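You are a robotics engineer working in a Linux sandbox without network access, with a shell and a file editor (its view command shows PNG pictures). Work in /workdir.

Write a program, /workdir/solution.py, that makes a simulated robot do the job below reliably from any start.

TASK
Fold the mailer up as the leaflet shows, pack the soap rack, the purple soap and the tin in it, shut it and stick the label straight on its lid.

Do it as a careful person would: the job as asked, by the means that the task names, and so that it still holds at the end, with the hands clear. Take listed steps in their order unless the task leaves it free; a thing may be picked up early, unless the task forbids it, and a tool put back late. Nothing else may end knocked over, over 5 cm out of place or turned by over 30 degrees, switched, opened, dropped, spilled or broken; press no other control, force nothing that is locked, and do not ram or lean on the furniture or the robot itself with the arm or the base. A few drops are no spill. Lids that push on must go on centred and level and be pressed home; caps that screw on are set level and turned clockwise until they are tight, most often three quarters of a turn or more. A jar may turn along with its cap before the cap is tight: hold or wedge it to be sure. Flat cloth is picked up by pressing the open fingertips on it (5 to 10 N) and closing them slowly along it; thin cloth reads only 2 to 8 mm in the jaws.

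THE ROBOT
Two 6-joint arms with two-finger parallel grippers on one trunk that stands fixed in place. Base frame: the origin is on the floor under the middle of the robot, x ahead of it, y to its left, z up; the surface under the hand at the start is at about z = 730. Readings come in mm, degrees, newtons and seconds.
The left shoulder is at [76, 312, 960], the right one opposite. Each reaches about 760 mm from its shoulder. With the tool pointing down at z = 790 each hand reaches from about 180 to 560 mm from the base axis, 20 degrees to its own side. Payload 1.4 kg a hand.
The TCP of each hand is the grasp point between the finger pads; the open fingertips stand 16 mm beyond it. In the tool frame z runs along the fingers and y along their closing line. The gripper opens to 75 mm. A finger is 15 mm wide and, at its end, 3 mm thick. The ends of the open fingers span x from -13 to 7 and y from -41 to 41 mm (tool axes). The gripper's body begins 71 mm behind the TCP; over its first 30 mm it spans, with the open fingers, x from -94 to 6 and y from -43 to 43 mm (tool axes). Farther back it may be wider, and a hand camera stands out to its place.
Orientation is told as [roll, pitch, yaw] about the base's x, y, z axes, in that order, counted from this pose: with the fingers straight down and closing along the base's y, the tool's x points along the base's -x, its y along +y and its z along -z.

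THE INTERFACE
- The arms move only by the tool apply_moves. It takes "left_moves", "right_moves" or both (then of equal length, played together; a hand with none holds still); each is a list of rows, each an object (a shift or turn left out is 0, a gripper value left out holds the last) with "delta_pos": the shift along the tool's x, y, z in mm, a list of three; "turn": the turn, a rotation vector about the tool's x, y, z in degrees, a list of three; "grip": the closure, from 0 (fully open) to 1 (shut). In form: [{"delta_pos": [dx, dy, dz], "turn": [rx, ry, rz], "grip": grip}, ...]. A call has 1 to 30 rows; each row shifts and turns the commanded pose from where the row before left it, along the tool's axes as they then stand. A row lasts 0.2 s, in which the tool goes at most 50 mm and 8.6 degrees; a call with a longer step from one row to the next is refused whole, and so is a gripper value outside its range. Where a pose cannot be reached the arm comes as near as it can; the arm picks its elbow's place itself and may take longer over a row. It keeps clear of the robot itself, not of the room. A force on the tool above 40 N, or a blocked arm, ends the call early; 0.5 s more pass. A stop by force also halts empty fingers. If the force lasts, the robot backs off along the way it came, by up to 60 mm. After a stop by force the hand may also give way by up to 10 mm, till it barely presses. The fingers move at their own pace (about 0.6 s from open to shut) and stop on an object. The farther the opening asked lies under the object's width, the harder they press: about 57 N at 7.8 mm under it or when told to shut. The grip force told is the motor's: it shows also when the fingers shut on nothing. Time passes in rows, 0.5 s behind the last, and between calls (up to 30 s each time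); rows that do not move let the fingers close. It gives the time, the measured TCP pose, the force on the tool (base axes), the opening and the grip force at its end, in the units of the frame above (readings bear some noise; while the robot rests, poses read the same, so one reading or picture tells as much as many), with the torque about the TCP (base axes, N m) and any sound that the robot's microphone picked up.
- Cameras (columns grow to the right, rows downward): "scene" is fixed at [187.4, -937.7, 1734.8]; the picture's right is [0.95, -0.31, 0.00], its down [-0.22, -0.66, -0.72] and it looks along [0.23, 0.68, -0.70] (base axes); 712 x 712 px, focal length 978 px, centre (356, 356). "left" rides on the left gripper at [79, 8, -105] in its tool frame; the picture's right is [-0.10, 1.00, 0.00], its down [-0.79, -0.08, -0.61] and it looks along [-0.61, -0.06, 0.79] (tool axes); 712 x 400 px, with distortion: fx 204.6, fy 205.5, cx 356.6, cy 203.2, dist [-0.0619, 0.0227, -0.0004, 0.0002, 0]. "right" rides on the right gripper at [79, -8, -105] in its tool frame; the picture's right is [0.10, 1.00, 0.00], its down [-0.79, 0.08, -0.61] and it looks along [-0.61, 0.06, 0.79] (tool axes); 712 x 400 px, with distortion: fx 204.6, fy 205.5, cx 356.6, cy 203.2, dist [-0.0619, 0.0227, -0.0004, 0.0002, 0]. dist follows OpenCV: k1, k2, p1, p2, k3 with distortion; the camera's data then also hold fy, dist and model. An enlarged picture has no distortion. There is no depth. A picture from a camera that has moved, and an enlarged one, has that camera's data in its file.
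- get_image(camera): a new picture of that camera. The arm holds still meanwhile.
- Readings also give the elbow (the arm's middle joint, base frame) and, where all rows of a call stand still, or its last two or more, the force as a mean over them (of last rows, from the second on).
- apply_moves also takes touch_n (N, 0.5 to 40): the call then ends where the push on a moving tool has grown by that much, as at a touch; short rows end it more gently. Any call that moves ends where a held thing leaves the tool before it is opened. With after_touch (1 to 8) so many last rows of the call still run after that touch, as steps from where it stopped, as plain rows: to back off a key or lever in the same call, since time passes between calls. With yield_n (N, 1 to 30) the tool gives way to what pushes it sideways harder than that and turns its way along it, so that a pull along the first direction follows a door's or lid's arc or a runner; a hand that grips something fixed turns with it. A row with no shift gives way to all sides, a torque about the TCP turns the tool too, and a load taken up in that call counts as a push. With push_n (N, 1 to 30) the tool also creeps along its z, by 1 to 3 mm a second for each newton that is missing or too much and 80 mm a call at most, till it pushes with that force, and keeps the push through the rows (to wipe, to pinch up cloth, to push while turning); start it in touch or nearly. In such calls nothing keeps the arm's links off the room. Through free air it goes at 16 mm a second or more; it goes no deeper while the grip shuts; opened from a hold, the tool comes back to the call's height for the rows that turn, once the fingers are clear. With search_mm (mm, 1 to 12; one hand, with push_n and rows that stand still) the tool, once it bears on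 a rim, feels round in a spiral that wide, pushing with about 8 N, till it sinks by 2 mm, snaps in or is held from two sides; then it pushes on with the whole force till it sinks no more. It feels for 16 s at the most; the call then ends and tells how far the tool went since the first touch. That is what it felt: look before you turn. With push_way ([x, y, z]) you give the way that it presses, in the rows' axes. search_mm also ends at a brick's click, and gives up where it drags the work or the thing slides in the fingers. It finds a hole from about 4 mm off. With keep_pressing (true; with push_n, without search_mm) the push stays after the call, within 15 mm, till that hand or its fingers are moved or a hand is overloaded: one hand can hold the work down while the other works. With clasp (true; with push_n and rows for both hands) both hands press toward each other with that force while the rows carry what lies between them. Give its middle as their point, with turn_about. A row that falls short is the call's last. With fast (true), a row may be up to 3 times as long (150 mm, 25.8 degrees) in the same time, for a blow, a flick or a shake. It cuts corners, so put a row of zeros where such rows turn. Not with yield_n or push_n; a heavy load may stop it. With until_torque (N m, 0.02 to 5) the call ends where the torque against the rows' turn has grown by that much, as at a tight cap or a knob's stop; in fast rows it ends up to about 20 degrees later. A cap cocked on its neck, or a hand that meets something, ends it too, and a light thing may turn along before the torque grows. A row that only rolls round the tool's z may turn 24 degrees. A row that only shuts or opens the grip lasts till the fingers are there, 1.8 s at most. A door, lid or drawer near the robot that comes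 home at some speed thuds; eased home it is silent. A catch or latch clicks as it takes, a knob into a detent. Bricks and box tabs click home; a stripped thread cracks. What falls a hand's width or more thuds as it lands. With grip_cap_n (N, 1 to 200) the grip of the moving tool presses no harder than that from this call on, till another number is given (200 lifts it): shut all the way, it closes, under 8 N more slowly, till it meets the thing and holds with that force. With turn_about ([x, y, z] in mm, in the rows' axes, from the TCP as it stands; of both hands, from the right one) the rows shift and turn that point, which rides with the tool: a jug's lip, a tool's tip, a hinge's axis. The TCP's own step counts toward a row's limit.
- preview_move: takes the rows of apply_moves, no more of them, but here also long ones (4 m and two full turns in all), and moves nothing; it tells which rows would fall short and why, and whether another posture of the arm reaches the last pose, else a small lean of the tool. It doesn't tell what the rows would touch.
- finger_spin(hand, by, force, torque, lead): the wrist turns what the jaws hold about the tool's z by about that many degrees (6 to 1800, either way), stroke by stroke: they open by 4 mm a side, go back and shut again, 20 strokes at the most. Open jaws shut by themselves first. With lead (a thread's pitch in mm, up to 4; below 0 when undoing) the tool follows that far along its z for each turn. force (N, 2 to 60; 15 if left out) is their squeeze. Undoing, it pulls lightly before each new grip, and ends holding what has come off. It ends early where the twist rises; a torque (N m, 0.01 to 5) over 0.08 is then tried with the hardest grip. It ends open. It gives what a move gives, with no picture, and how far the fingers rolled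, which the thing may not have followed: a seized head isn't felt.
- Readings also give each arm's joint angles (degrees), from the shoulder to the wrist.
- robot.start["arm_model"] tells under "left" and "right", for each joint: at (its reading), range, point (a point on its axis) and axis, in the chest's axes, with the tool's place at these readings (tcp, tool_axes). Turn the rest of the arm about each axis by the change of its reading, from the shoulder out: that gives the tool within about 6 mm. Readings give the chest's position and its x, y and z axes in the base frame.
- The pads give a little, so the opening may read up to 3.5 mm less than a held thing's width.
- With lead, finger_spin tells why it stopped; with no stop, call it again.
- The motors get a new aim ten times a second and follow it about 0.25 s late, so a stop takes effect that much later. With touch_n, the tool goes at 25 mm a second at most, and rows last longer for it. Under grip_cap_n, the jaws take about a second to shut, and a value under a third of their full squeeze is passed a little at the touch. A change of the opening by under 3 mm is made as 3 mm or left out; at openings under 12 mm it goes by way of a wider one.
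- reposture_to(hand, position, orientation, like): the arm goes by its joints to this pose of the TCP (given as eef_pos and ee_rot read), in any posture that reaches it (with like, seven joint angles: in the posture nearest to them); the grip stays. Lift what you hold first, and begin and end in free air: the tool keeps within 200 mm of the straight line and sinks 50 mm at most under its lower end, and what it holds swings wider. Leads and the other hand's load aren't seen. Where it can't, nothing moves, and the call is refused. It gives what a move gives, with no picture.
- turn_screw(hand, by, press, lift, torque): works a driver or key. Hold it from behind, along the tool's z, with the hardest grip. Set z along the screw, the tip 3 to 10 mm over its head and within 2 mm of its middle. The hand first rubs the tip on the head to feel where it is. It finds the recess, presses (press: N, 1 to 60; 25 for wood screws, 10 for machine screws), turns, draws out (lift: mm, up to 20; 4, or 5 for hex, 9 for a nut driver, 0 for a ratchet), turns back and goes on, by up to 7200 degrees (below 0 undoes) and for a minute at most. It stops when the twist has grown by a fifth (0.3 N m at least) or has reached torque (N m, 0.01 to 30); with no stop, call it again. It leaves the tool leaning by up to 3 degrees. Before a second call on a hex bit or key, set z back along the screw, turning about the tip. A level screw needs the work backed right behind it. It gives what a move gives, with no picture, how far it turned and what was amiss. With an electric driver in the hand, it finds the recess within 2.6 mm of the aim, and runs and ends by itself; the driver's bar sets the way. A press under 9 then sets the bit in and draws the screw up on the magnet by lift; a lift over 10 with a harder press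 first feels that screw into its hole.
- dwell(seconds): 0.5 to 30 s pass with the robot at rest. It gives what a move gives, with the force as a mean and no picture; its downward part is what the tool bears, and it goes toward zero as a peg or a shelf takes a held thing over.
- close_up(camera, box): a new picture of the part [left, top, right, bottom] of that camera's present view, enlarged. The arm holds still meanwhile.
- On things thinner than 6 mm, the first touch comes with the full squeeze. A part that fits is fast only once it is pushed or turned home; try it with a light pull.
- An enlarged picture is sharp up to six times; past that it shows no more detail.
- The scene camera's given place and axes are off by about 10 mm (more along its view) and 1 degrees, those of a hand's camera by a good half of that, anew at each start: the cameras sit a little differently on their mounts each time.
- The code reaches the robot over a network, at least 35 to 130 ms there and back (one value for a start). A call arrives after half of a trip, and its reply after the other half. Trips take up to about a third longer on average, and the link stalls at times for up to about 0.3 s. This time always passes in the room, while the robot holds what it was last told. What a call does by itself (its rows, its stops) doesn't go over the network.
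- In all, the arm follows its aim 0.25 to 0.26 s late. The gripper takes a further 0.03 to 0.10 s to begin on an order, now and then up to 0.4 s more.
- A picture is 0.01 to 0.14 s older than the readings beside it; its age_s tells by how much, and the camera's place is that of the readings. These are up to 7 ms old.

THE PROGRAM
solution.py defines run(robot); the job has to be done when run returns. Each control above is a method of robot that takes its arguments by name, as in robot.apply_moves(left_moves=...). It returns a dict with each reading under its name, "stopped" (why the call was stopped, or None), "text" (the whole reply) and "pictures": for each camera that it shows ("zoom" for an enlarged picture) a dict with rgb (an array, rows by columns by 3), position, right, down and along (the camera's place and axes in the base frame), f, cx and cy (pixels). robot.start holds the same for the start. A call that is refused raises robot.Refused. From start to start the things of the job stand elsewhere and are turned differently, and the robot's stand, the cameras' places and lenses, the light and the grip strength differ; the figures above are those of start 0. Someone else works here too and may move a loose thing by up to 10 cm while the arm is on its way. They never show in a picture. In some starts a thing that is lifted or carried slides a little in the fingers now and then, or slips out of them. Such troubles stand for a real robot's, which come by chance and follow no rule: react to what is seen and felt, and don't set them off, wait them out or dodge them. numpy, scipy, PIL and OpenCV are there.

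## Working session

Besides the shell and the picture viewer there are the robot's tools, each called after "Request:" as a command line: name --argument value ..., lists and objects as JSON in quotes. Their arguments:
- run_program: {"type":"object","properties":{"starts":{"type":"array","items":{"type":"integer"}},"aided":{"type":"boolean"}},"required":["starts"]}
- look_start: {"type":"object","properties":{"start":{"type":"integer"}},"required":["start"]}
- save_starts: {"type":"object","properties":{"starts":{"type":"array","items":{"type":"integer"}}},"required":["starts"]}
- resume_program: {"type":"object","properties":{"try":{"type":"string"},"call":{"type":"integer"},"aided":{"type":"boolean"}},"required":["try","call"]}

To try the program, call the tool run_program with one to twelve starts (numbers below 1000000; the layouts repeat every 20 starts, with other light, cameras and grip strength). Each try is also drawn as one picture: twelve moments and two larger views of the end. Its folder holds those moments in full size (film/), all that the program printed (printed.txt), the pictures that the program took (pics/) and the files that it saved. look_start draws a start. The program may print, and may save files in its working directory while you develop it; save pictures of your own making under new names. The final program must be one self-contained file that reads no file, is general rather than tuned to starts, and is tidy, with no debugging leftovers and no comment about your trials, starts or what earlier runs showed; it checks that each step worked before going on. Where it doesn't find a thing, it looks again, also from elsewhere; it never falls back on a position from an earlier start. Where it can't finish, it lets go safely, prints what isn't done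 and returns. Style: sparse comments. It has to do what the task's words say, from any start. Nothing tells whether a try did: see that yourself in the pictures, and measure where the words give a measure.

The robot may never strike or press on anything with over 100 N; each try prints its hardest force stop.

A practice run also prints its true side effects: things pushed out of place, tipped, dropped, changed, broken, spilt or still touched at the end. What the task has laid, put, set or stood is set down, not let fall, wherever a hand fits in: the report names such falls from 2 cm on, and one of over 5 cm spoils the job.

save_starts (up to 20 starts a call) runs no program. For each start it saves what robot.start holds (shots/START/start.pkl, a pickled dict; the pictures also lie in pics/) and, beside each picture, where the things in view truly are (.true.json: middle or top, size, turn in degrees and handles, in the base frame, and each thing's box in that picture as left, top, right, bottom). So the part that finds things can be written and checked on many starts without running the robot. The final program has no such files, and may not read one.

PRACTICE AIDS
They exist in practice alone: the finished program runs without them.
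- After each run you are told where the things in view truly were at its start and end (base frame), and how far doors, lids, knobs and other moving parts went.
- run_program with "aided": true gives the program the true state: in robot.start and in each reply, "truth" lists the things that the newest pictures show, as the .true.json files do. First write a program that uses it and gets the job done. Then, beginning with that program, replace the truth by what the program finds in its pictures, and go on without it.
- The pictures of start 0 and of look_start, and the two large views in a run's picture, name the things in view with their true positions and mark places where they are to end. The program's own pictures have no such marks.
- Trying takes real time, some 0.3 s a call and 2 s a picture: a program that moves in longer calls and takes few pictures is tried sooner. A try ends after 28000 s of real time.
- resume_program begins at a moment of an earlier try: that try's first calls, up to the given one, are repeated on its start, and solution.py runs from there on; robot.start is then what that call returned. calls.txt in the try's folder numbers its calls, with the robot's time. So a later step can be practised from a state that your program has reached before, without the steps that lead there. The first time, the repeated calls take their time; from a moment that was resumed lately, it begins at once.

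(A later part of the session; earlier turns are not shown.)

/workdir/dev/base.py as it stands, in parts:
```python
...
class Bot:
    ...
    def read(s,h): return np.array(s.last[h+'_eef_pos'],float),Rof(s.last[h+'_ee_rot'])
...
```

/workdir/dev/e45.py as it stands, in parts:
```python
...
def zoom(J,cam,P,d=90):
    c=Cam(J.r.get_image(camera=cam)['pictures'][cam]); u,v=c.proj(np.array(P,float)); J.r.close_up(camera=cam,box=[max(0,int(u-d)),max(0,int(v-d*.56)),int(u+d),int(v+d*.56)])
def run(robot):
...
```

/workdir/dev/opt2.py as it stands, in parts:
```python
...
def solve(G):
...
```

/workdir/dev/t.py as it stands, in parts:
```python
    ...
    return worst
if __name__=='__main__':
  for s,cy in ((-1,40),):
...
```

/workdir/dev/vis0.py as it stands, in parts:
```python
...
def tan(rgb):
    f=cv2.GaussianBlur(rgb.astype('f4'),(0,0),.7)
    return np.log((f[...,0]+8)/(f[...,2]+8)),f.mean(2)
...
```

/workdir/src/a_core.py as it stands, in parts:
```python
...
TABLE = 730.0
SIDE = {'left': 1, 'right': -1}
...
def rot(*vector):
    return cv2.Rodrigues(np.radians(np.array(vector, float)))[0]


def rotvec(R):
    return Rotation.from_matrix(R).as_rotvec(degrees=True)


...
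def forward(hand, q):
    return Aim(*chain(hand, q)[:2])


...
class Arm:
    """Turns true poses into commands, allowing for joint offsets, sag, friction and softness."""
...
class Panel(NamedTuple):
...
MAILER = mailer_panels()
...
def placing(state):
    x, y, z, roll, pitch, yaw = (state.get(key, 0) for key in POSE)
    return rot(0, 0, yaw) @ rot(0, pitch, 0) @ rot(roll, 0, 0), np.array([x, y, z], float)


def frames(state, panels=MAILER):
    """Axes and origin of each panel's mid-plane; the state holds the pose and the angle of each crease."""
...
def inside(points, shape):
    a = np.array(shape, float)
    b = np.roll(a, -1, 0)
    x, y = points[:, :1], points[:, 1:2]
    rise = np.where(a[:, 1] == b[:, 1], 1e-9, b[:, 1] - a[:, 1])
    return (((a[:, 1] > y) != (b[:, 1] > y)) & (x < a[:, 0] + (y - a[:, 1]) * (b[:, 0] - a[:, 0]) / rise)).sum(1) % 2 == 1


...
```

```bash
cd /workdir && cat dev/base.py && echo ---- && cat dev/vis0.py && echo ---- && cat dev/ld.py && echo ---- && cat dev/geo.py && echo ---- && cat dev/mont.py && echo --- && cat dev/e2.py && ls runs/038_start1 runs/038_start1/pics runs/063_start1 runs/063_start1/pics
```

```text
import numpy as np, cv2, json, pickle, time
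from scipy.spatial.transform import Rotation as Rot
R0=np.diag([-1.,1,-1])
def rv(v): return Rot.from_rotvec(np.asarray(v,float),degrees=True).as_matrix()
def logr(R): return Rot.from_matrix(R).as_rotvec(degrees=True)
def Rof(rpy): return Rot.from_euler('xyz',rpy,degrees=True).as_matrix()@R0
def rpy(R): return Rot.from_matrix(R@R0).as_euler('xyz',degrees=True)
class Bot:
    def __init__(s,robot):
        s.r=robot; s.last=robot.start
        s.cmd={h:s.read(h) for h in('left','right')}
    def read(s,h): return np.array(s.last[h+'_eef_pos'],float),Rof(s.last[h+'_ee_rot'])
    def rows(s,h,way,step=40,turn=8):
        p,R=s.cmd[h]; out=[]
        for w in way:
            p1,R1=np.array(w[0],float),w[1]
            v=logr(R.T@R1); n=max(1,int(np.ceil(max(np.linalg.norm(p1-p)/step,np.linalg.norm(v)/turn))))
            d=(p1-p)/n
            for i in range(n):
                row={'delta_pos':(R.T@d).tolist(),'turn':(v/n).tolist()}
                if len(w)>2: row['grip']=w[2]
                out.append(row); p=p+d; R=R@rv(v/n)
        s.cmd[h]=(p,R); return out
    def go(s,h,way,step=40,turn=8,**k):
        rows=s.rows(h,way,step,turn)
        for i in range(0,len(rows),30):
            s.last=s.r.apply_moves(**{h+'_moves':rows[i:i+30]},**k)
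            if s.last['stopped']: print('STOP',s.last['stopped']); break
        p,R=s.read(h); pc,Rc=s.cmd[h]
        print(h,'cmd',pc.round(1),'off',(p-pc).round(1),logr(R@Rc.T).round(1),'F',s.last[h+'_ft_force'],'q',s.last[h+'_joint angles'])
        return s.last
----
from scipy.optimize import least_squares
from scipy.ndimage import map_coordinates
HALF=[(-114.3,10.5),(-114.3,80),(-112.6,80),(-112,95),(-97,120.8),(-53.5,120.8),(-49.3,116.5),(-49.3,80),(-47,84),(-47,151.8),(-42.8,151.8),(-40,225),(-10,225),(-8,228.5),(8,228.5),(10,225),(40,225),(42.8,151.8),(47,151.8),(47,84),(49.3,80),(49.3,116.5),(53.5,120.8),(97,120.8),(112,95),(112.6,80),(114.5,80),(114.5,72),(117.7,72),(119,84),(122.3,93),(127,102),(138.6,116.5),(154.5,131.3),(175,131.3),(195.5,72),(203,72),(203,67.3),(244,67.3),(252,65.6),(259,61),(264,54),(265.7,45.3)]
OUT=np.array(HALF+[(x,-y) for x,y in HALF[::-1]],float)
def outline(step=5):
    P=[];N=[]
    for a,b in zip(OUT,np.roll(OUT,-1,0)):
        L=np.linalg.norm(b-a)
        if L<7.5 or (abs(a[0]+114.3)<.1 and a[1]*b[1]<0): continue
        t=(b-a)/L; n=max(1,int((L-4)/step))
        for s in (np.arange(n)+.5)/n*(L-4)+2:
            p=a+t*s
            if 46<abs(p[0])<50 and abs(p[1])<124: continue
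            P.append(p); N.append([-t[1],t[0]])
    return np.array(P),np.array(N)
class Cam:
    def __init__(s,c):
        s.c=c; s.p=np.array(c['position'],float); M=np.array([c['right'],c['down'],c['along']],float).T
        u,_,v=np.linalg.svd(M); s.R=u@v; s.rgb=c['rgb']
    def proj(s,W,p=None,R=None):
        c=s.c; d=(W-(s.p if p is None else p))@(s.R if R is None else R); z=np.maximum(d[...,2],1e-3); x=d[...,0]/z; y=d[...,1]/z
        if 'dist' in c:
            k1,k2,p1,p2,k3=c['dist']; r=x*x+y*y; g=1+r*(k1+r*(k2+r*k3))
            x,y=x*g+2*p1*x*y+p2*(r+2*x*x),y*g+p1*(r+2*y*y)+2*p2*x*y
        return np.stack([c['cx']+c['f']*x-.5,c['cy']+c.get('fy',c['f'])*y-.5],-1)
def tan(rgb):
    f=cv2.GaussianBlur(rgb.astype('f4'),(0,0),.7)
    return np.log((f[...,0]+8)/(f[...,2]+8)),f.mean(2)
def edges(cam,F,uv,nrm,rng):
    t,g=F; s=np.arange(-rng-2,rng+2.01,.5); S=uv[:,None]+nrm[:,None]*s[None,:,None]
    v=map_coordinates(t,[S[...,1],S[...,0]],order=1,cval=np.nan); lum=map_coordinates(g,[S[...,1],S[...,0]],order=1,cval=0)
    d=np.nan_to_num(v[:,:-4]-v[:,4:]); sc=s[2:-2]
    i=np.argmax((d*(1-.3*np.abs(sc)/rng))[:,1:-1],1)+1; k=np.arange(len(uv))
    a,b,c=d[k,i-1],d[k,i],d[k,i+1]; off=sc[i]+.25*np.clip((a-c)/np.minimum(a-2*b+c,-1e-6),-2,2)
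    ok=(b>.08)&(lum[k,np.minimum(i+8,len(s)-1)]>.35*lum[k,np.maximum(i-4,0)])
    return off,ok
def fitcam(cam,P,zs=(30,16,8,4,3,2)):
    X,N=outline(); c,s=np.cos(P[2]),np.sin(P[2]); M=np.array([[c,s,0],[-s,c,0]])
    W=X@M+[P[0],P[1],732.7]; NW=N@M; F=tan(cam.rgb); x=np.zeros(6)
    pose=lambda x:(cam.p+x[:3],rv(x[3:])@cam.R)
    for rng in zs:
        p,R=pose(x); W[:,2]=np.where(((p-W)*NW).sum(1)>0,730.3,732.7)
        uv=cam.proj(W,p,R); T=cam.proj(W+np.cross(NW,[0,0,1]),p,R)-uv; n=np.c_[T[:,1],-T[:,0]]; n/=np.linalg.norm(n,axis=1)[:,None]
        n*=np.sign(((cam.proj(W+NW,p,R)-uv)*n).sum(1))[:,None]
        off,ok=edges(cam,F,uv,n,rng); tg=uv+n*off[:,None]
        r=least_squares(lambda x:np.r_[((cam.proj(W[ok],*pose(x))-tg[ok])*n[ok]).sum(1),x[:3]/10,x[3:]/3],x,loss='cauchy',f_scale=rng/5); x=r.x
    return pose(x),r.fun[:-6],cam.proj(W,*pose(x)),ok
----
import sys
for f in ('base','kin','vis0','eng','com','col'): exec(open('/workdir/dev/%s.py'%f).read())
np.set_printoptions(suppress=True,linewidth=200,precision=1)
def chk(h,p,R,w=0):
    q,m=ik(h,p,R); S,k=spheres(h,q,w); sel=k>=2
    a,b=S[sel,0]-165,S[sel,2]-885; body=(np.hypot(np.maximum(a,0),np.maximum(b,0))+np.minimum(np.maximum(a,b),0)-RAD[k[sel]]).min()
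    F=finger_pts(w,8)@R.T+p; pl=np.array([(x,y,z) for x in(-96,8) for y in(-43,43) for z in(-62,-85)])@R.T+p
    A=np.r_[F,pl]; over=A[:,0]>271; tz=A[over,2].min() if over.any() else 999
    s2=(k>=2)&(k!=6)&(k!=7)&(k!=8); tz2=(S[s2,2]-RAD[k[s2]]).min()
    return round(float(m),1),round(body),round(float(tz-730),1),round(tz2-730),q.round()
exec(open('/workdir/dev/box.py').read())
def hand_pts(h,p,R,w):
    q,m=ik(h,p,R); S,k=spheres(h,q,w); sel=(k>=1)&(k!=6)&(k!=7)&(k!=8)
    pl=np.array([(x,y,z) for x in np.linspace(-96,8,11) for y in np.linspace(-43,43,9) for z in(-62,-85)])
    A=np.r_[finger_pts(w,4),pl]@R.T+p
    return np.r_[A,S[sel]],np.r_[np.zeros(len(A)),RAD[k[sel]]]
def pdist(P,poly):
    poly=np.array(poly,float); a=poly; b=np.roll(poly,-1,0); d=b-a
    t=np.clip(((P[:,None,:2]-a)*d).sum(2)/(d*d).sum(1),0,1); e=np.linalg.norm(P[:,None,:2]-a-t[...,None]*d,axis=2).min(1)
    x,y=P[:,0:1],P[:,1:2]; ins=((((a[:,1]>y)!=(b[:,1]>y))&(x<a[:,0]+(y-a[:,1])*d[:,0]/np.where(d[:,1]==0,1e-9,d[:,1]))).sum(1)%2)==1
    return ins,e
def clear(h,p,R,w,F,lim=12):
    P,r=hand_pts(h,p,R,w); out={}
    for n,(Rn,pn) in F.items():
        if w>0 and abs((p-pn)@Rn[:,2])<1.5 and abs(R[:,1]@Rn[:,2])>.99: continue
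        Q=(P-pn)@Rn; ins,e=pdist(Q,PANELS[n][3]); dz=np.abs(Q[:,2])-1.4
        d=np.where(ins,dz,np.hypot(e,np.maximum(dz,0)))-r; m=d.min()
        near=ins&(np.abs(Q[:,2])<2.5+r)
        if m<0 and near.any():
            m=-min((Q[ins,2]+r[ins]).max()+1.4,(-Q[ins,2]+r[ins]).max()+1.4,(e+r)[near].max())
        if m<lim: out[n]=round(float(m))
    return out
def draw(name,scenes,size=330,span=520,ctr=(390,-55,810)):
    rows=[]
    for F,hands in scenes:
        ims=[]
        for U in (np.array([[0,-1,0],[-1,0,0]]),np.array([[0,-1,0],[0,0,-1]]),np.array([[1,0,0],[0,0,-1]])):
            im=np.full((size,size,3),255,'u1'); pr=lambda X:(((np.array(X,float)-ctr)@U.T)*size/span+size/2).round().astype(int)
            if U[1,2]: y=int(pr([0,0,730])[1]); cv2.line(im,(0,y),(size,y),(150,150,150))
            for (h,p,R,w) in hands:
                P,r=hand_pts(h,p,R,w); c=(255,150,150) if h=='left' else (150,150,255)
                for u,rr in zip(pr(P),r): cv2.circle(im,tuple(map(int,u)),int(rr*size/span),c,1)
            for n in F: cv2.polylines(im,[pr([at(F,n,x,y) for x,y in PANELS[n][3]])],True,(0,70,120),1)
            cv2.rectangle(im,(0,0),(size-1,size-1),(0,0,0)); ims.append(im)
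        rows.append(np.hstack(ims))
    cv2.imwrite('/workdir/v/'+name+'.png',np.vstack(rows))
def rep(tag,F,*hands,lim=8):
    t=str(tag)
    for h,p,R,w in hands:
        c=chk(h,p,R,w); t+=' | %s m%.0f b%d z%.0f,%d %s'%(h[0],c[0],c[1],c[2],c[3],' '.join('%s%d'%kv for kv in clear(h,p,R,w,F,lim).items()))
    if len(hands)==2:
        hs=sorted(hands,key=lambda x:x[0]); t+=' | gap %.0f'%gap(ik(*hs[0][:3])[0],ik(*hs[1][:3])[0],hs[0][3],hs[1][3])[0]
    print(t)
def H(h,P,R,w=0): return (h,np.asarray(P,float)-R[:,2]*16,R,w)
----
import numpy as np,json,collections
from scipy.optimize import least_squares
S=[]
for s in range(20):
    T={}
    for c in ['scene','right','left']:
        for t in json.load(open(f'shots/{s}/pics/000_{c}.true.json'))['things']: T[t['name']]=t
    S.append(T)
pose=[[*T['mailer']['centre'][:2],np.radians(T['mailer']['yaw']+90)] for T in S]
def pts(T):
    for n,t in T.items():
        if n.startswith('mailer'):
            for k in ('centre','pivot','top'):
                if k in t: yield (n,k),np.array(t[k][:2])
            if 'handles' in t: yield (n,'h'),np.array(t['handles'][0][:2])
def loc(p,P): c,s=np.cos(P[2]),np.sin(P[2]); d=p-P[:2]; return np.array([c*d[0]+s*d[1],-s*d[0]+c*d[1]])
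pose=np.array(pose)
for it in range(8):
    A=collections.defaultdict(list)
    for T,P in zip(S,pose):
        for k,p in pts(T): A[k].append(loc(p,P))
    M={k:np.mean(v,0) for k,v in A.items()}
    for i,T in enumerate(S):
        pose[i]=least_squares(lambda P:np.concatenate([loc(p,P)-M[k] for k,p in pts(T)]),pose[i]).x
for k in sorted(M): print(k,M[k].round(1),len(A[k]))
np.save('dev/poses.npy',pose); print(np.c_[pose[:,:2],np.degrees(pose[:,2])].round(1)[:3])
----
import sys,cv2,numpy as np,os
if os.path.exists('/workdir/v/m.png'): os.remove('/workdir/v/m.png')
x0,y0,x1,y1=map(int,sys.argv[1].split(',')); k=float(sys.argv[2]); sz=(int((x1-x0)*k),int((y1-y0)*k))
ims=[cv2.resize(cv2.imread(f)[y0:y1,x0:x1],sz,interpolation=cv2.INTER_CUBIC if k>1 else cv2.INTER_AREA) for f in sys.argv[3:]]
n=min(len(ims),max(1,1250//sz[0])); ims+=[ims[0]*0]*(-len(ims)%n)
cv2.imwrite('/workdir/v/m.png',np.vstack([np.hstack(ims[i:i+n]) for i in range(0,len(ims),n)]))
---
def pathok(h,a,b):
    v=logr(a[1].T@b[1])
    return all(ik(h,a[0]+(b[0]-a[0])*t,a[1]@rv(v*t))[1]>1 for t in np.linspace(0,1,25))
def run(robot):
    b=Bot(robot); L=[]; rng=np.random.default_rng(1)
    c=np.array(robot.start['truth'][0]['centre'])
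    home={h:(np.array([250.,SIDE[h]*330,960]),Rof([0,0,0])) for h in SIDE}
    for h in SIDE:
        if h=='left': 
            for g in (SIDE if b.cmd['right'][0][1]<b.cmd['left'][0][1] else SIDE): pass
    way={h:b.rows(h,[home[h]]) for h in SIDE}; n=max(map(len,way.values()))
    b.last=robot.apply_moves(**{h+'_moves':way[h]+[{}]*(n-len(way[h])) for h in SIDE})
    L.append(robot.get_image(camera='scene'))
    for h in SIDE:
        b.go(h,[(np.array([330.,SIDE[h]*60-40,930]),Rof([0,0,0]))])
        k=0
        while k<16:
            p=c+[rng.uniform(-110,60),rng.uniform(-110,110),rng.uniform(50,130)]
            R=rv([0,0,rng.uniform(-80,80)])@Rof([rng.uniform(-30,30),rng.uniform(-40,15),0])
            if not pathok(h,b.cmd[h],(p,R)): continue
            b.go(h,[(p,R,k%2)]*3); r=robot.get_image(camera=h); r['state']=b.last; r['cmd']=b.cmd[h]; L.append(r); k+=1
        p,R=b.cmd[h]
        b.go(h,[(np.array([330.,SIDE[h]*60-40,930]),Rof([0,0,0])),home[h]])
    pickle.dump(L,open('e2.pkl','wb')); print(' '*2000)
runs/038_start1:
air.pkl
bend3.pkl
bend6.pkl
calls.txt
film
film.png
front.pkl
pics
printed.txt
solution.py
tipped.pkl
wing.pkl

runs/038_start1/pics:
000_left.json
000_left.png
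000_right.json
000_right.png
000_scene.json
000_scene.png
012_left.json
012_left.png
013_scene.json
013_scene.png
020_left.json
020_left.png
026_right.json
026_right.png
027_left.json
027_left.png
028_scene.json
028_scene.png
033_right.json
033_right.png
052_right.json
052_right.png
053_left.json
053_left.png
066_right.json
066_right.png
067_left.json
067_left.png

runs/063_start1:
calls.txt
film
film.png
pics
printed.txt
solution.py

runs/063_start1/pics:
488_left.json
488_left.png
489_zoom.json
489_zoom.png
501_right.json
501_right.png
502_zoom.json
502_zoom.png
507_scene.json
507_scene.png
508_zoom.json
508_zoom.png
```

View /workdir/start0/pics/000_scene.png

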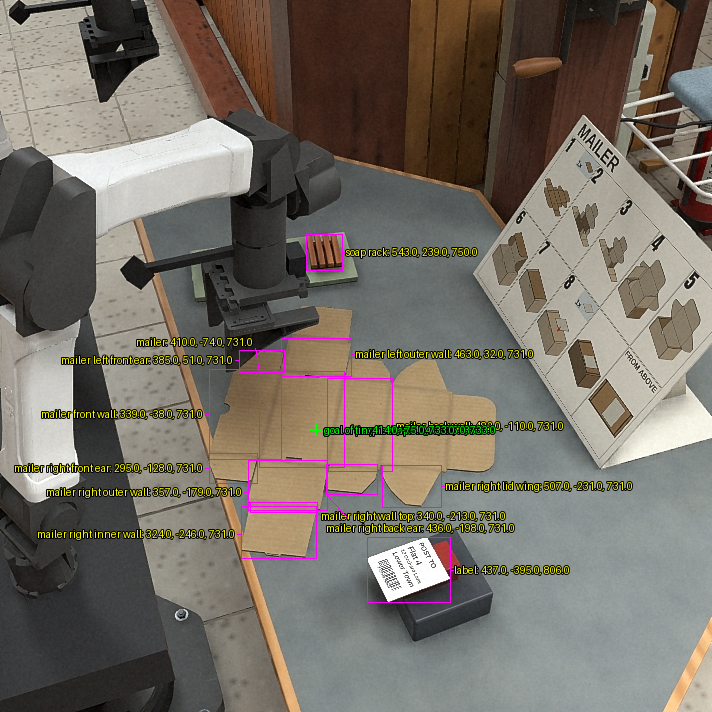

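```bash
cd /workdir && ls runs/004_start1/pics | head -50 && python3 dev/mont.py 0,0,712,400 0.85 runs/004_start1/pics/*left.png 2>&1 | head -3; python3 - <<'E'
import cv2,glob,numpy as np
fs=sorted(glob.glob('runs/004_start1/pics/*left.png'))[:3]+sorted(glob.glob('runs/004_start12/pics/*right.png'))[:3]
ims=[cv2.imread(f) for f in fs]
cv2.imwrite('v/m.png',np.vstack([np.hstack(ims[i:i+2]) for i in range(0,6,2)]))
E
```

```text
000_left.json
000_left.png
000_right.json
000_right.png
000_scene.json
000_scene.png
002_scene.json
002_scene.png
006_left.json
006_left.png
008_left.json
008_left.png
011_left.json
011_left.png
013_left.json
013_left.png
016_left.json
016_left.png
018_left.json
018_left.png
021_left.json
021_left.png
023_left.json
023_left.png
025_left.json
025_left.png
028_left.json
028_left.png
030_left.json
030_left.png
032_left.json
032_left.png
035_left.json
035_left.png
037_left.json
037_left.png
040_left.json
040_left.png
042_left.json
042_left.png
047_right.json
047_right.png
050_right.json
050_right.png
052_right.json
052_right.png
055_right.json
055_right.png
057_right.json
057_right.png
```

View /workdir/v/m.png

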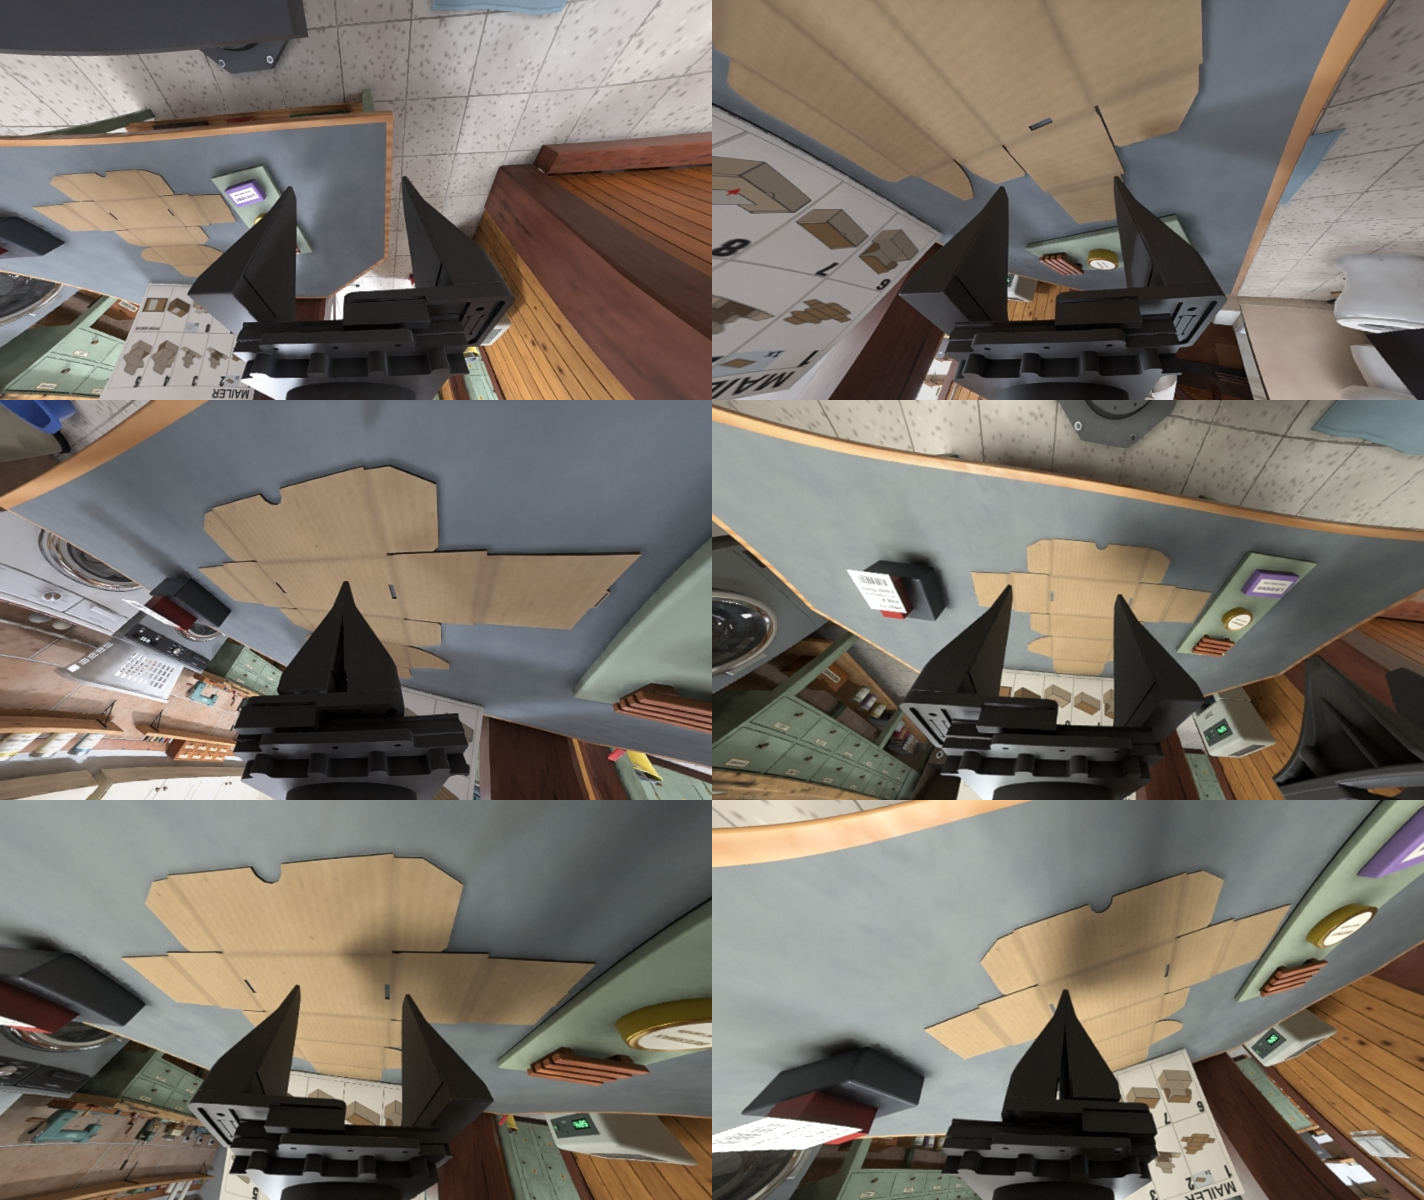

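```bash
cd /workdir && ls runs/*/pics/*zoom.png | tail -30; python3 - <<'E'
import cv2,glob,numpy as np
fs=['runs/038_start1/pics/066_right.png','runs/038_start1/pics/067_left.png','runs/063_start1/pics/488_left.png','runs/063_start1/pics/489_zoom.png']
ims=[cv2.resize(cv2.imread(f),(712,400)) for f in fs]
cv2.imwrite('v/m.png',np.vstack([np.hstack(ims[i:i+2]) for i in range(0,4,2)]))
E
cat runs/063_start1/pics/489_zoom.json runs/063_start1/pics/488_left.json
```

```text
runs/003_start1/pics/036_zoom.png
runs/003_start1/pics/040_zoom.png
runs/003_start1/pics/044_zoom.png
runs/006_start1/pics/011_zoom.png
runs/006_start1/pics/020_zoom.png
runs/006_start1/pics/029_zoom.png
runs/007_start1/pics/003_zoom.png
runs/007_start1/pics/007_zoom.png
runs/008_start1/pics/013_zoom.png
runs/008_start1/pics/022_zoom.png
runs/008_start1/pics/031_zoom.png
runs/014_start1/pics/007_zoom.png
runs/014_start1/pics/009_zoom.png
runs/014_start1/pics/014_zoom.png
runs/057_start1/pics/426_zoom.png
runs/057_start1/pics/431_zoom.png
runs/057_start1/pics/434_zoom.png
runs/057_start1/pics/437_zoom.png
runs/057_start1/pics/439_zoom.png
runs/057_start1/pics/441_zoom.png
runs/059_start1/pics/452_zoom.png
runs/059_start1/pics/455_zoom.png
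runs/059_start1/pics/458_zoom.png
runs/061_start1/pics/461_zoom.png
runs/061_start1/pics/468_zoom.png
runs/061_start1/pics/474_zoom.png
runs/061_start1/pics/476_zoom.png
runs/063_start1/pics/489_zoom.png
runs/063_start1/pics/502_zoom.png
runs/063_start1/pics/508_zoom.png
{"position": [429.2, 289.1, 883.8], "right": [0.9852, -0.1697, -0.0251], "down": [-0.0418, -0.3794, 0.9243], "along": [-0.1664, -0.9096, -0.3808], "f": 793.9, "cx": 374.6, "cy": 102.5, "age_s": 0.042}{"position": [429.2, 289.2, 883.8], "right": [0.9852, -0.1697, -0.0251], "down": [-0.0418, -0.3794, 0.9243], "along": [-0.1664, -0.9096, -0.3808], "f": 204.6, "cx": 356.6, "cy": 203.2, "fy": 205.5, "dist": [-0.0619, 0.0227, -0.0004, 0.0002, 0], "model": "radial", "age_s": 0.029}
```

View /workdir/v/m.png

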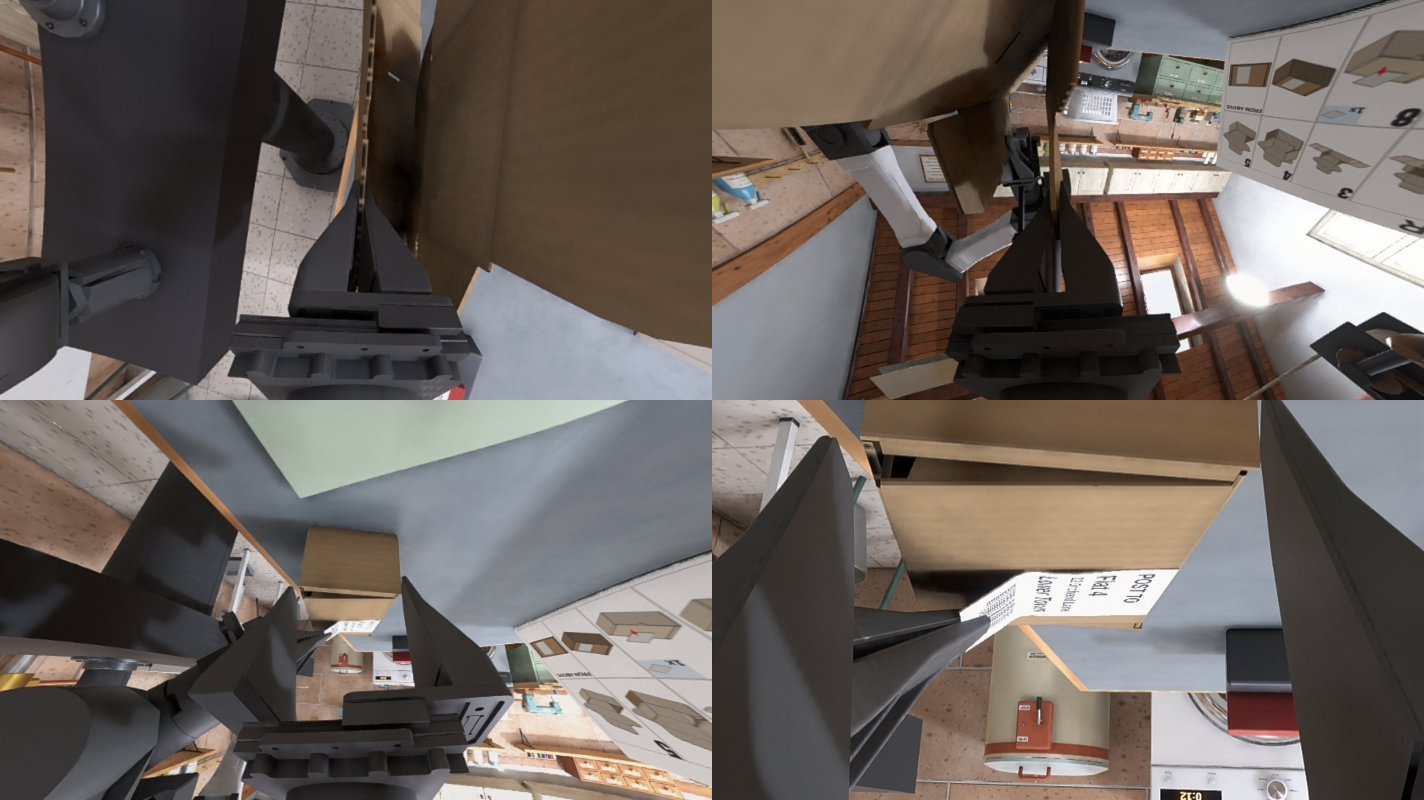

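```bash
cd /workdir
cat > src/b_vision.py <<'E'

# ---------------------------------------------------------------- seeing

class Thing:
    """A shape made of panels. Its tint weighs log red, green and blue so that it stands out from the ground by 1."""

    def __init__(self, panels, tint, spacing):
        self.panels, self.tint, self.spacing = panels, np.array(tint, float), spacing
        rows = []
        for index, panel in enumerate(panels.values()):
            a = np.array(panel.shape, float)
            b = np.roll(a, -1, 0)
            sense = np.sign((a[:, 0] * b[:, 1] - a[:, 1] * b[:, 0]).sum())
            for p, d in zip(a, b - a):
                n = round(np.linalg.norm(d) / spacing)
                rows += [(index, *(p + d * (k + 0.5) / n), panel.thick / 2, *sense * d / np.linalg.norm(d), 0)
                         for k in range(n)]
        rows = np.array(rows)
        self.index, self.rim, self.along = rows[:, 0].astype(int), rows[:, 1:4], rows[:, 4:]


def block(length, width, thick, tint):
    shape = [(x * length / 2, y * width / 2) for x, y in ((1, 1), (-1, 1), (-1, -1), (1, -1))]
    return Thing({'base': Panel('', (), (), shape, thick)}, tint, 3)


def disc(diameter, thick, tint):
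    shape = [rot(0, 0, a)[:2, 0] * diameter / 2 for a in range(0, 360, 9)]
    return Thing({'base': Panel('', (), (), shape, thick)}, tint, 3)


CARD = Thing(MAILER, (2.5, 0, -2.5), 5)


class View:
    """A picture from a hand's camera."""

    def __init__(self, arm, picture):
        u, _, v = np.linalg.svd(np.array([picture[key] for key in ('right', 'down', 'along')]).T)
        self.hand, self.joints = arm.hand, arm.flexed
        self.mount = (picture['position'] - arm.read.p) @ arm.read.R, arm.read.R.T @ u @ v
        self.p, self.R = self.pose(arm.errors)
        self.focal = np.array([picture['f'], picture.get('fy', picture['f'])])
        self.centre = np.array([picture['cx'], picture['cy']]) - 0.5
        self.dist = picture.get('dist', np.zeros(5))
        self.log = np.log(cv2.GaussianBlur(picture['rgb'].astype('f4'), (0, 0), 0.8) + 8)

    def pose(self, errors):
        tcp = forward(self.hand, self.joints + errors[:6])
        return tcp.p + tcp.R @ (self.mount[0] + errors[6:9]), tcp.R @ rot(*errors[9:]) @ self.mount[1]

    def pixels(self, points):
        d = (points - self.p) @ self.R
        xy = d[..., :2] / np.maximum(d[..., 2:], 1)
        k1, k2, p1, p2, k3 = self.dist
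        r = (xy ** 2).sum(-1, keepdims=True)
        xy = xy * (1 + r * (k1 + r * (k2 + r * k3)) + 2 * (xy @ [p2, p1])[..., None]) + r * [p2, p1]
        return self.centre + self.focal * xy

    def sample(self, points, tint):
        uv = self.pixels(points)
        return map_coordinates(self.log @ np.float32(tint), [uv[..., 1], uv[..., 0]], order=1, cval=np.nan)


def stacked(thing, state, index):
    R, p = zip(*frames(state, thing.panels).values())
    return np.array(R)[index], np.array(p)[index]


def turned(R, vectors):
    return np.einsum('nij,nj->ni', R, vectors)


def unit(vectors):
    return vectors / np.linalg.norm(vectors, axis=-1, keepdims=True)


class Outline:
    """The points of a thing's contour that a view should show."""

    def __init__(self, view, thing, state):
        self.view, self.thing = view, thing
        R, p = stacked(thing, state, thing.index)
        along = turned(R, thing.along)
        ray = p + turned(R, thing.rim * [1, 1, 0]) - view.p
        across = np.cross(along, unit(ray))
        length = np.linalg.norm(across, axis=1)
        out = unit(across) * np.sign((across * np.cross(along, R[:, :, 2])).sum(1))[:, None]
        local = thing.rim.copy()
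        local[:, 2] *= np.sign((out * R[:, :, 2]).sum(1))
        points = p + turned(R, local)
        ray = points + 3 * out - view.p
        first = np.full(len(ray), np.inf)
        for (Rk, pk), panel in zip(frames(state, thing.panels).values(), thing.panels.values()):
            o, d = (view.p - pk) @ Rk, ray @ Rk
            t = -o[2] / d[:, 2]
            hit = inside(o[:2] + t[:, None] * d[:, :2], panel.shape) & (t > 0)
            first[hit] = np.minimum(first, t)[hit]
        uv = view.pixels(points)
        keep = ((first - 1) * np.linalg.norm(ray, axis=1) > 9) & (length > 0.2)
        keep &= ((uv > 4) & (uv < np.array(view.log.shape[1::-1]) - 5)).all(1)
        self.index, self.local, self.points = thing.index[keep], local[keep], points[keep]
        self.along, self.out, self.length, self.free = along[keep], out[keep], length[keep], np.isinf(first)[keep]

    def edges(self, reach):
        """Offset and strength of the likeliest edge near each point: of colour, or of shade over the thing itself."""
        pixel = np.linalg.norm(self.points - self.view.p, axis=1) / self.view.focal[0]
        n = int(2 * reach / np.median(pixel)) + 6
        offsets = np.arange(-n, n + 1) / 2 * pixel[:, None]
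        points = self.points[:, None] + offsets[..., None] * self.out[:, None]
        colour, shade = (self.view.sample(points, tint) for tint in (self.thing.tint, (1.2, 1.2, 1.2)))
        colour, shade = colour[:, :-6] - colour[:, 6:], np.abs(shade[:, :-6] - shade[:, 6:])
        step = np.nan_to_num(np.where(self.free[:, None], colour, shade))
        peaks = np.minimum(step[:, 1:-1], 1) * (step[:, 1:-1] >= np.maximum(step[:, :-2], step[:, 2:]))
        best = np.argmax(peaks * (1 - 0.5 * np.abs(np.arange(4 - n, n - 3)) / n), axis=1)
        rows = np.arange(len(best))
        return offsets[rows, best + 4], peaks[rows, best]


def support(view, thing, state, reach=1.0):
    """How much of the expected contour the picture shows, and how much is expected (mm)."""
    outline = Outline(view, thing, state)
    if not len(outline.points):
        return 0.0, 1.0
    found = np.clip(outline.edges(reach)[1] * 2, 0, 1)
    return thing.spacing * found @ outline.length, thing.spacing * outline.length.sum()


def search(view, thing, state, span, turn, step):
    """The best place on a grid round the given one."""
    outline = Outline(view, thing, state)
    centre = placing(state)[1]
    pairs = np.array([outline.points + s * step * outline.out - centre for s in (-1, 1)])[:, outline.free][:, ::2]
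    if not pairs.size:
        return state
    shifts = np.array([(x, y, 0) for x in np.arange(-span, span + 1, step) for y in np.arange(-span, span + 1, step)])
    best = -np.inf, state
    for angle in np.linspace(-turn, turn, 1 + int(2 * np.radians(turn) * np.abs(pairs[..., :2]).max() / step / 1.5)):
        inner, outer = view.sample((pairs @ rot(0, 0, angle).T)[:, None] + centre + shifts[:, None], thing.tint)
        score = np.clip(np.nan_to_num(inner - outer), -1, 1).sum(1)
        if score.max() > best[0]:
            x, y, _ = centre + shifts[score.argmax()]
            best = score.max(), {**state, 'x': x, 'y': y, 'yaw': state['yaw'] + angle}
    return best[1]


def scan(view, thing, state, key, span):
    """The best angle of one crease."""
    def merit(change):
        found, expected = support(view, thing, {**state, key: state.get(key, 0) + change}, 2)
        return found - 0.4 * expected - 10 * (change / span) ** 2

    return {**state, key: state.get(key, 0) + max(np.arange(-span, span + 1, 3), key=merit)}


def refine(view, thing, state, spread, reaches=(8, 5, 3, 2, 1.5)):
    """Fits the keys of `spread`, which tells how far each may be off, to the picture's edges."""
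    keys, sigma = list(spread), np.array(list(spread.values()), float)
    x = x0 = np.array([state.get(key, 0) for key in keys], float)
    for reach in reaches:
        outline = Outline(view, thing, {**state, **dict(zip(keys, x))})
        if len(outline.points) < 8:
            break
        offset, strength = outline.edges(reach)
        normals = unit(np.cross(outline.along, outline.points + offset[:, None] * outline.out - view.p))
        weight = np.clip(2 * strength - 0.3, 0, 1) * np.sqrt(outline.length)

        def misses(values):
            R, p = stacked(thing, {**state, **dict(zip(keys, values))}, outline.index)
            return ((p + turned(R, outline.local) - view.p) * normals).sum(1)

        for _ in range(3):
            r = misses(x)
            w = weight / np.hypot(1, 3 * r / reach)
            J = np.array([misses(x + 0.01 * e) - r for e in np.eye(len(x))]).T * 100 * w[:, None]
            x = x - np.linalg.solve(J.T @ J + np.diag(9 / sigma ** 2), J.T @ (w * r) + 9 * (x - x0) / sigma ** 2)
    return {**state, **dict(zip(keys, x))}


def quality(view, thing, state):
    found, expected = support(view, thing, state)
    return found / expected


def calibrate(sightings, blank):
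    """Each arm's errors and the blank's place, from views and the blank's pose as each one shows it."""
    seen = []
    for view, state in sightings:
        R, p = placing(state)
        seen.append((view, (view.p - p) @ R, R.T @ view.R))
    sigma = np.tile([1.6] * 6 + [4] * 3 + [0.4] * 3, 2)

    def unpack(x):
        return dict(zip(SIDE, x[:24].reshape(2, 12))), {**blank, **dict(zip(('x', 'y', 'yaw'), x[24:]))}

    def misses(x):
        errors, state = unpack(x)
        R, p = placing(state)
        out = [x[:24] / sigma]
        for view, where, axes in seen:
            pc, Rc = view.pose(errors[view.hand])
            out += [(pc - p - R @ where) / 1.2, rotvec(Rc @ (R @ axes).T) / 0.25]
        return np.concatenate(out)

    fit = least_squares(misses, np.r_[np.zeros(24), blank['x'], blank['y'], blank['yaw']], loss='soft_l1', f_scale=2.5)
    return *unpack(fit.x), np.sqrt(np.mean(fit.fun[24:] ** 2))


def table_edge(view, beyond):
    """Place and heading of the table's near edge, from the line where its wooden trim meets the top."""
    y = np.arange(-300, 200, 5.0)

    def contrast(line):
        points = np.c_[line[0] - y * np.tan(np.radians(line[1])), y, np.full(len(y), TABLE)]
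        inner, outer = (view.sample(points + [dx, 0, 0], CARD.tint) for dx in (-2, 2))
        return np.clip(np.nan_to_num(inner - outer), -2, 2).mean()

    return max(((x, a) for x in np.arange(beyond - 250, beyond) for a in np.arange(-6, 6.1, 0.5)), key=contrast)
E
cat > dev/v1.py <<'E'
import pickle,time,sys
exec(open('/workdir/src/a_core.py').read()); exec(open('/workdir/src/b_vision.py').read())
np.set_printoptions(suppress=True,linewidth=200,precision=2)
def draw(view,thing,state,rgb,reach=1):
    o=Outline(view,thing,state); im=np.ascontiguousarray(rgb[...,::-1]); s=o.edges(reach)[1]
    for u,k,f in zip(view.pixels(o.points),s,o.free): cv2.circle(im,tuple((u*8).round().astype(int).tolist()),9,((0,255,0) if f else (255,255,0)) if k>.3 else (0,0,255),-1,cv2.LINE_AA,3)
    return im
def sheet(ims,n=2,name='m'):
    ims=[cv2.resize(i,(712,400)) if i.shape[:2]!=(400,712) else i for i in ims]; ims+=[ims[0]*0]*(-len(ims)%n)
    cv2.imwrite('/workdir/v/%s.png'%name,np.vstack([np.hstack(ims[i:i+n]) for i in range(0,len(ims),n)]))
if __name__=='__main__':
  P=np.load('/workdir/dev/poses.npy')
  for s in (1,12,19):
    L=pickle.load(open('/workdir/runs/004_start%d/e2.pkl'%s,'rb'))[1:]; sight=[]; ims=[]
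    true=dict(x=P[s,0],y=P[s,1],yaw=np.degrees(P[s,2]),z=TABLE)
    for r in L:
        h=list(r['pictures'])[0]; arm=Arm(h,r['state']); v=View(arm,r['pictures'][h]); t=time.process_time()
        st=search(v,CARD,true,40,8,8); t1=time.process_time()
        st=refine(v,CARD,st,dict(x=60,y=60,z=40,roll=10,pitch=10,yaw=15),(20,14,8,5,3,2,1.5)); f,e=support(v,CARD,st)
        print(h[0],'%.2f/%d'%(f/e,e),end=' ')
        if f/e>.5: sight.append((v,st))
        ims.append(draw(v,CARD,st,r['pictures'][h]['rgb']))
    print('t',t1-t,time.process_time()-t1); t=time.process_time()
    E,b,rms=calibrate(sight,true); print(E,'\n',{k:round(b[k]-true[k],2) for k in b},rms,time.process_time()-t)
    if s==1: sheet(ims[:6])
E
python3 dev/v1.py
```

```text
l 0.88/914 l 0.69/1934 l 0.74/1282 l 0.79/1324 l 0.85/1201 l 0.77/1260 l 0.92/989 l 0.82/1276 l 0.71/1187 l 0.69/1686 l 0.87/1047 l 0.82/977 l 0.63/1498 l 0.73/1650 l 0.73/1261 l 0.66/1908 r 0.77/1536 r 0.92/953 r 0.81/1112 r 0.64/1448 r 0.71/1993 r 0.64/1543 r 0.97/606 r 0.66/2047 r 0.81/1908 r 0.79/1626 r 0.69/1652 r 0.75/1723 r 0.89/1047 r 0.74/1537 r 0.80/1254 r 0.69/1681 t 0.026353330000000064 0.1033953900000002
{'left': array([-0.2 , -0.42,  0.13, -0.26, -0.1 ,  0.35, -2.89,  5.04,  2.01, -0.01,  0.29, -0.12]), 'right': array([ 0.53, -1.31,  0.72, -1.  ,  1.96,  1.  , -3.18, -1.19,  5.  , -0.37,  0.18,  0.09])} 
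 {'x': np.float64(-0.55), 'y': np.float64(0.26), 'yaw': np.float64(0.16), 'z': 0.0} 0.9422201676487073 1.3271682599999997
l 0.92/841 l 0.69/1908 l 0.75/1248 l 0.79/1355 l 0.89/1044 l 0.90/1102 l 0.74/1352 l 0.92/981 l 0.86/1195 l 0.80/1176 l 0.40/1497 l 0.89/1033 l 0.81/992 l 0.71/1454 l 0.79/1547 l 0.80/1217 r 0.71/1835 r 0.74/1512 r 0.89/1020 r 0.89/1088 r 0.63/1445 r 0.66/2125 r 0.52/1554 r 0.93/612 r 0.62/2093 r 0.75/1984 r 0.71/1689 r 0.72/1673 r 0.69/1875 r 0.85/1101 r 0.76/1534 r 0.84/1252 t 0.029956223000001003 0.09070574099999895
{'left': array([ 1.12, -0.47, -0.41, -1.99,  0.89, -1.37, -1.11,  0.05, -7.22,  0.13, -0.05,  0.07]), 'right': array([-0.17, -0.97,  0.2 , -0.28,  2.  , -0.76,  6.35,  2.13,  2.82, -0.16, -0.02, -0.1 ])} 
 {'x': np.float64(2.34), 'y': np.float64(-6.49), 'yaw': np.float64(-0.86), 'z': 0.0} 0.7903148109371912 1.4275700670000013
l 0.91/931 l 0.42/2080 l 0.82/1340 l 0.86/1256 l 0.76/1363 l 0.87/1097 l 0.82/1380 l 0.40/1446 l 0.85/1036 l 0.83/984 l 0.66/1460 l 0.74/1676 l 0.71/1216 l 0.70/1931 l 0.91/996 l 0.77/1223 r 0.65/1453 r 0.32/2061 r 0.52/1549 r 0.97/598 r 0.64/2050 r 0.77/1842 r 0.70/1891 r 0.73/1596 r 0.71/1642 r 0.43/1740 r 0.76/1483 r 0.83/1169 r 0.79/1540 r 0.81/1241 r 0.34/1679 r 0.76/1521 t 0.03584369600000059 0.09782800400000013
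{'left': array([ 0.29, -0.68, -0.27, -2.39, -1.49, -1.42,  1.59, -7.87,  2.24,  0.13, -0.04,  0.22]), 'right': array([-0.46, -1.08,  0.28, -1.22,  1.89, -1.02, -1.73,  3.41,  3.59,  0.16, -0.7 , -0.13])} 
 {'x': np.float64(5.02), 'y': np.float64(-8.91), 'yaw': np.float64(-0.75), 'z': 0.0} 0.8385057208034669 1.1823475220000006
```

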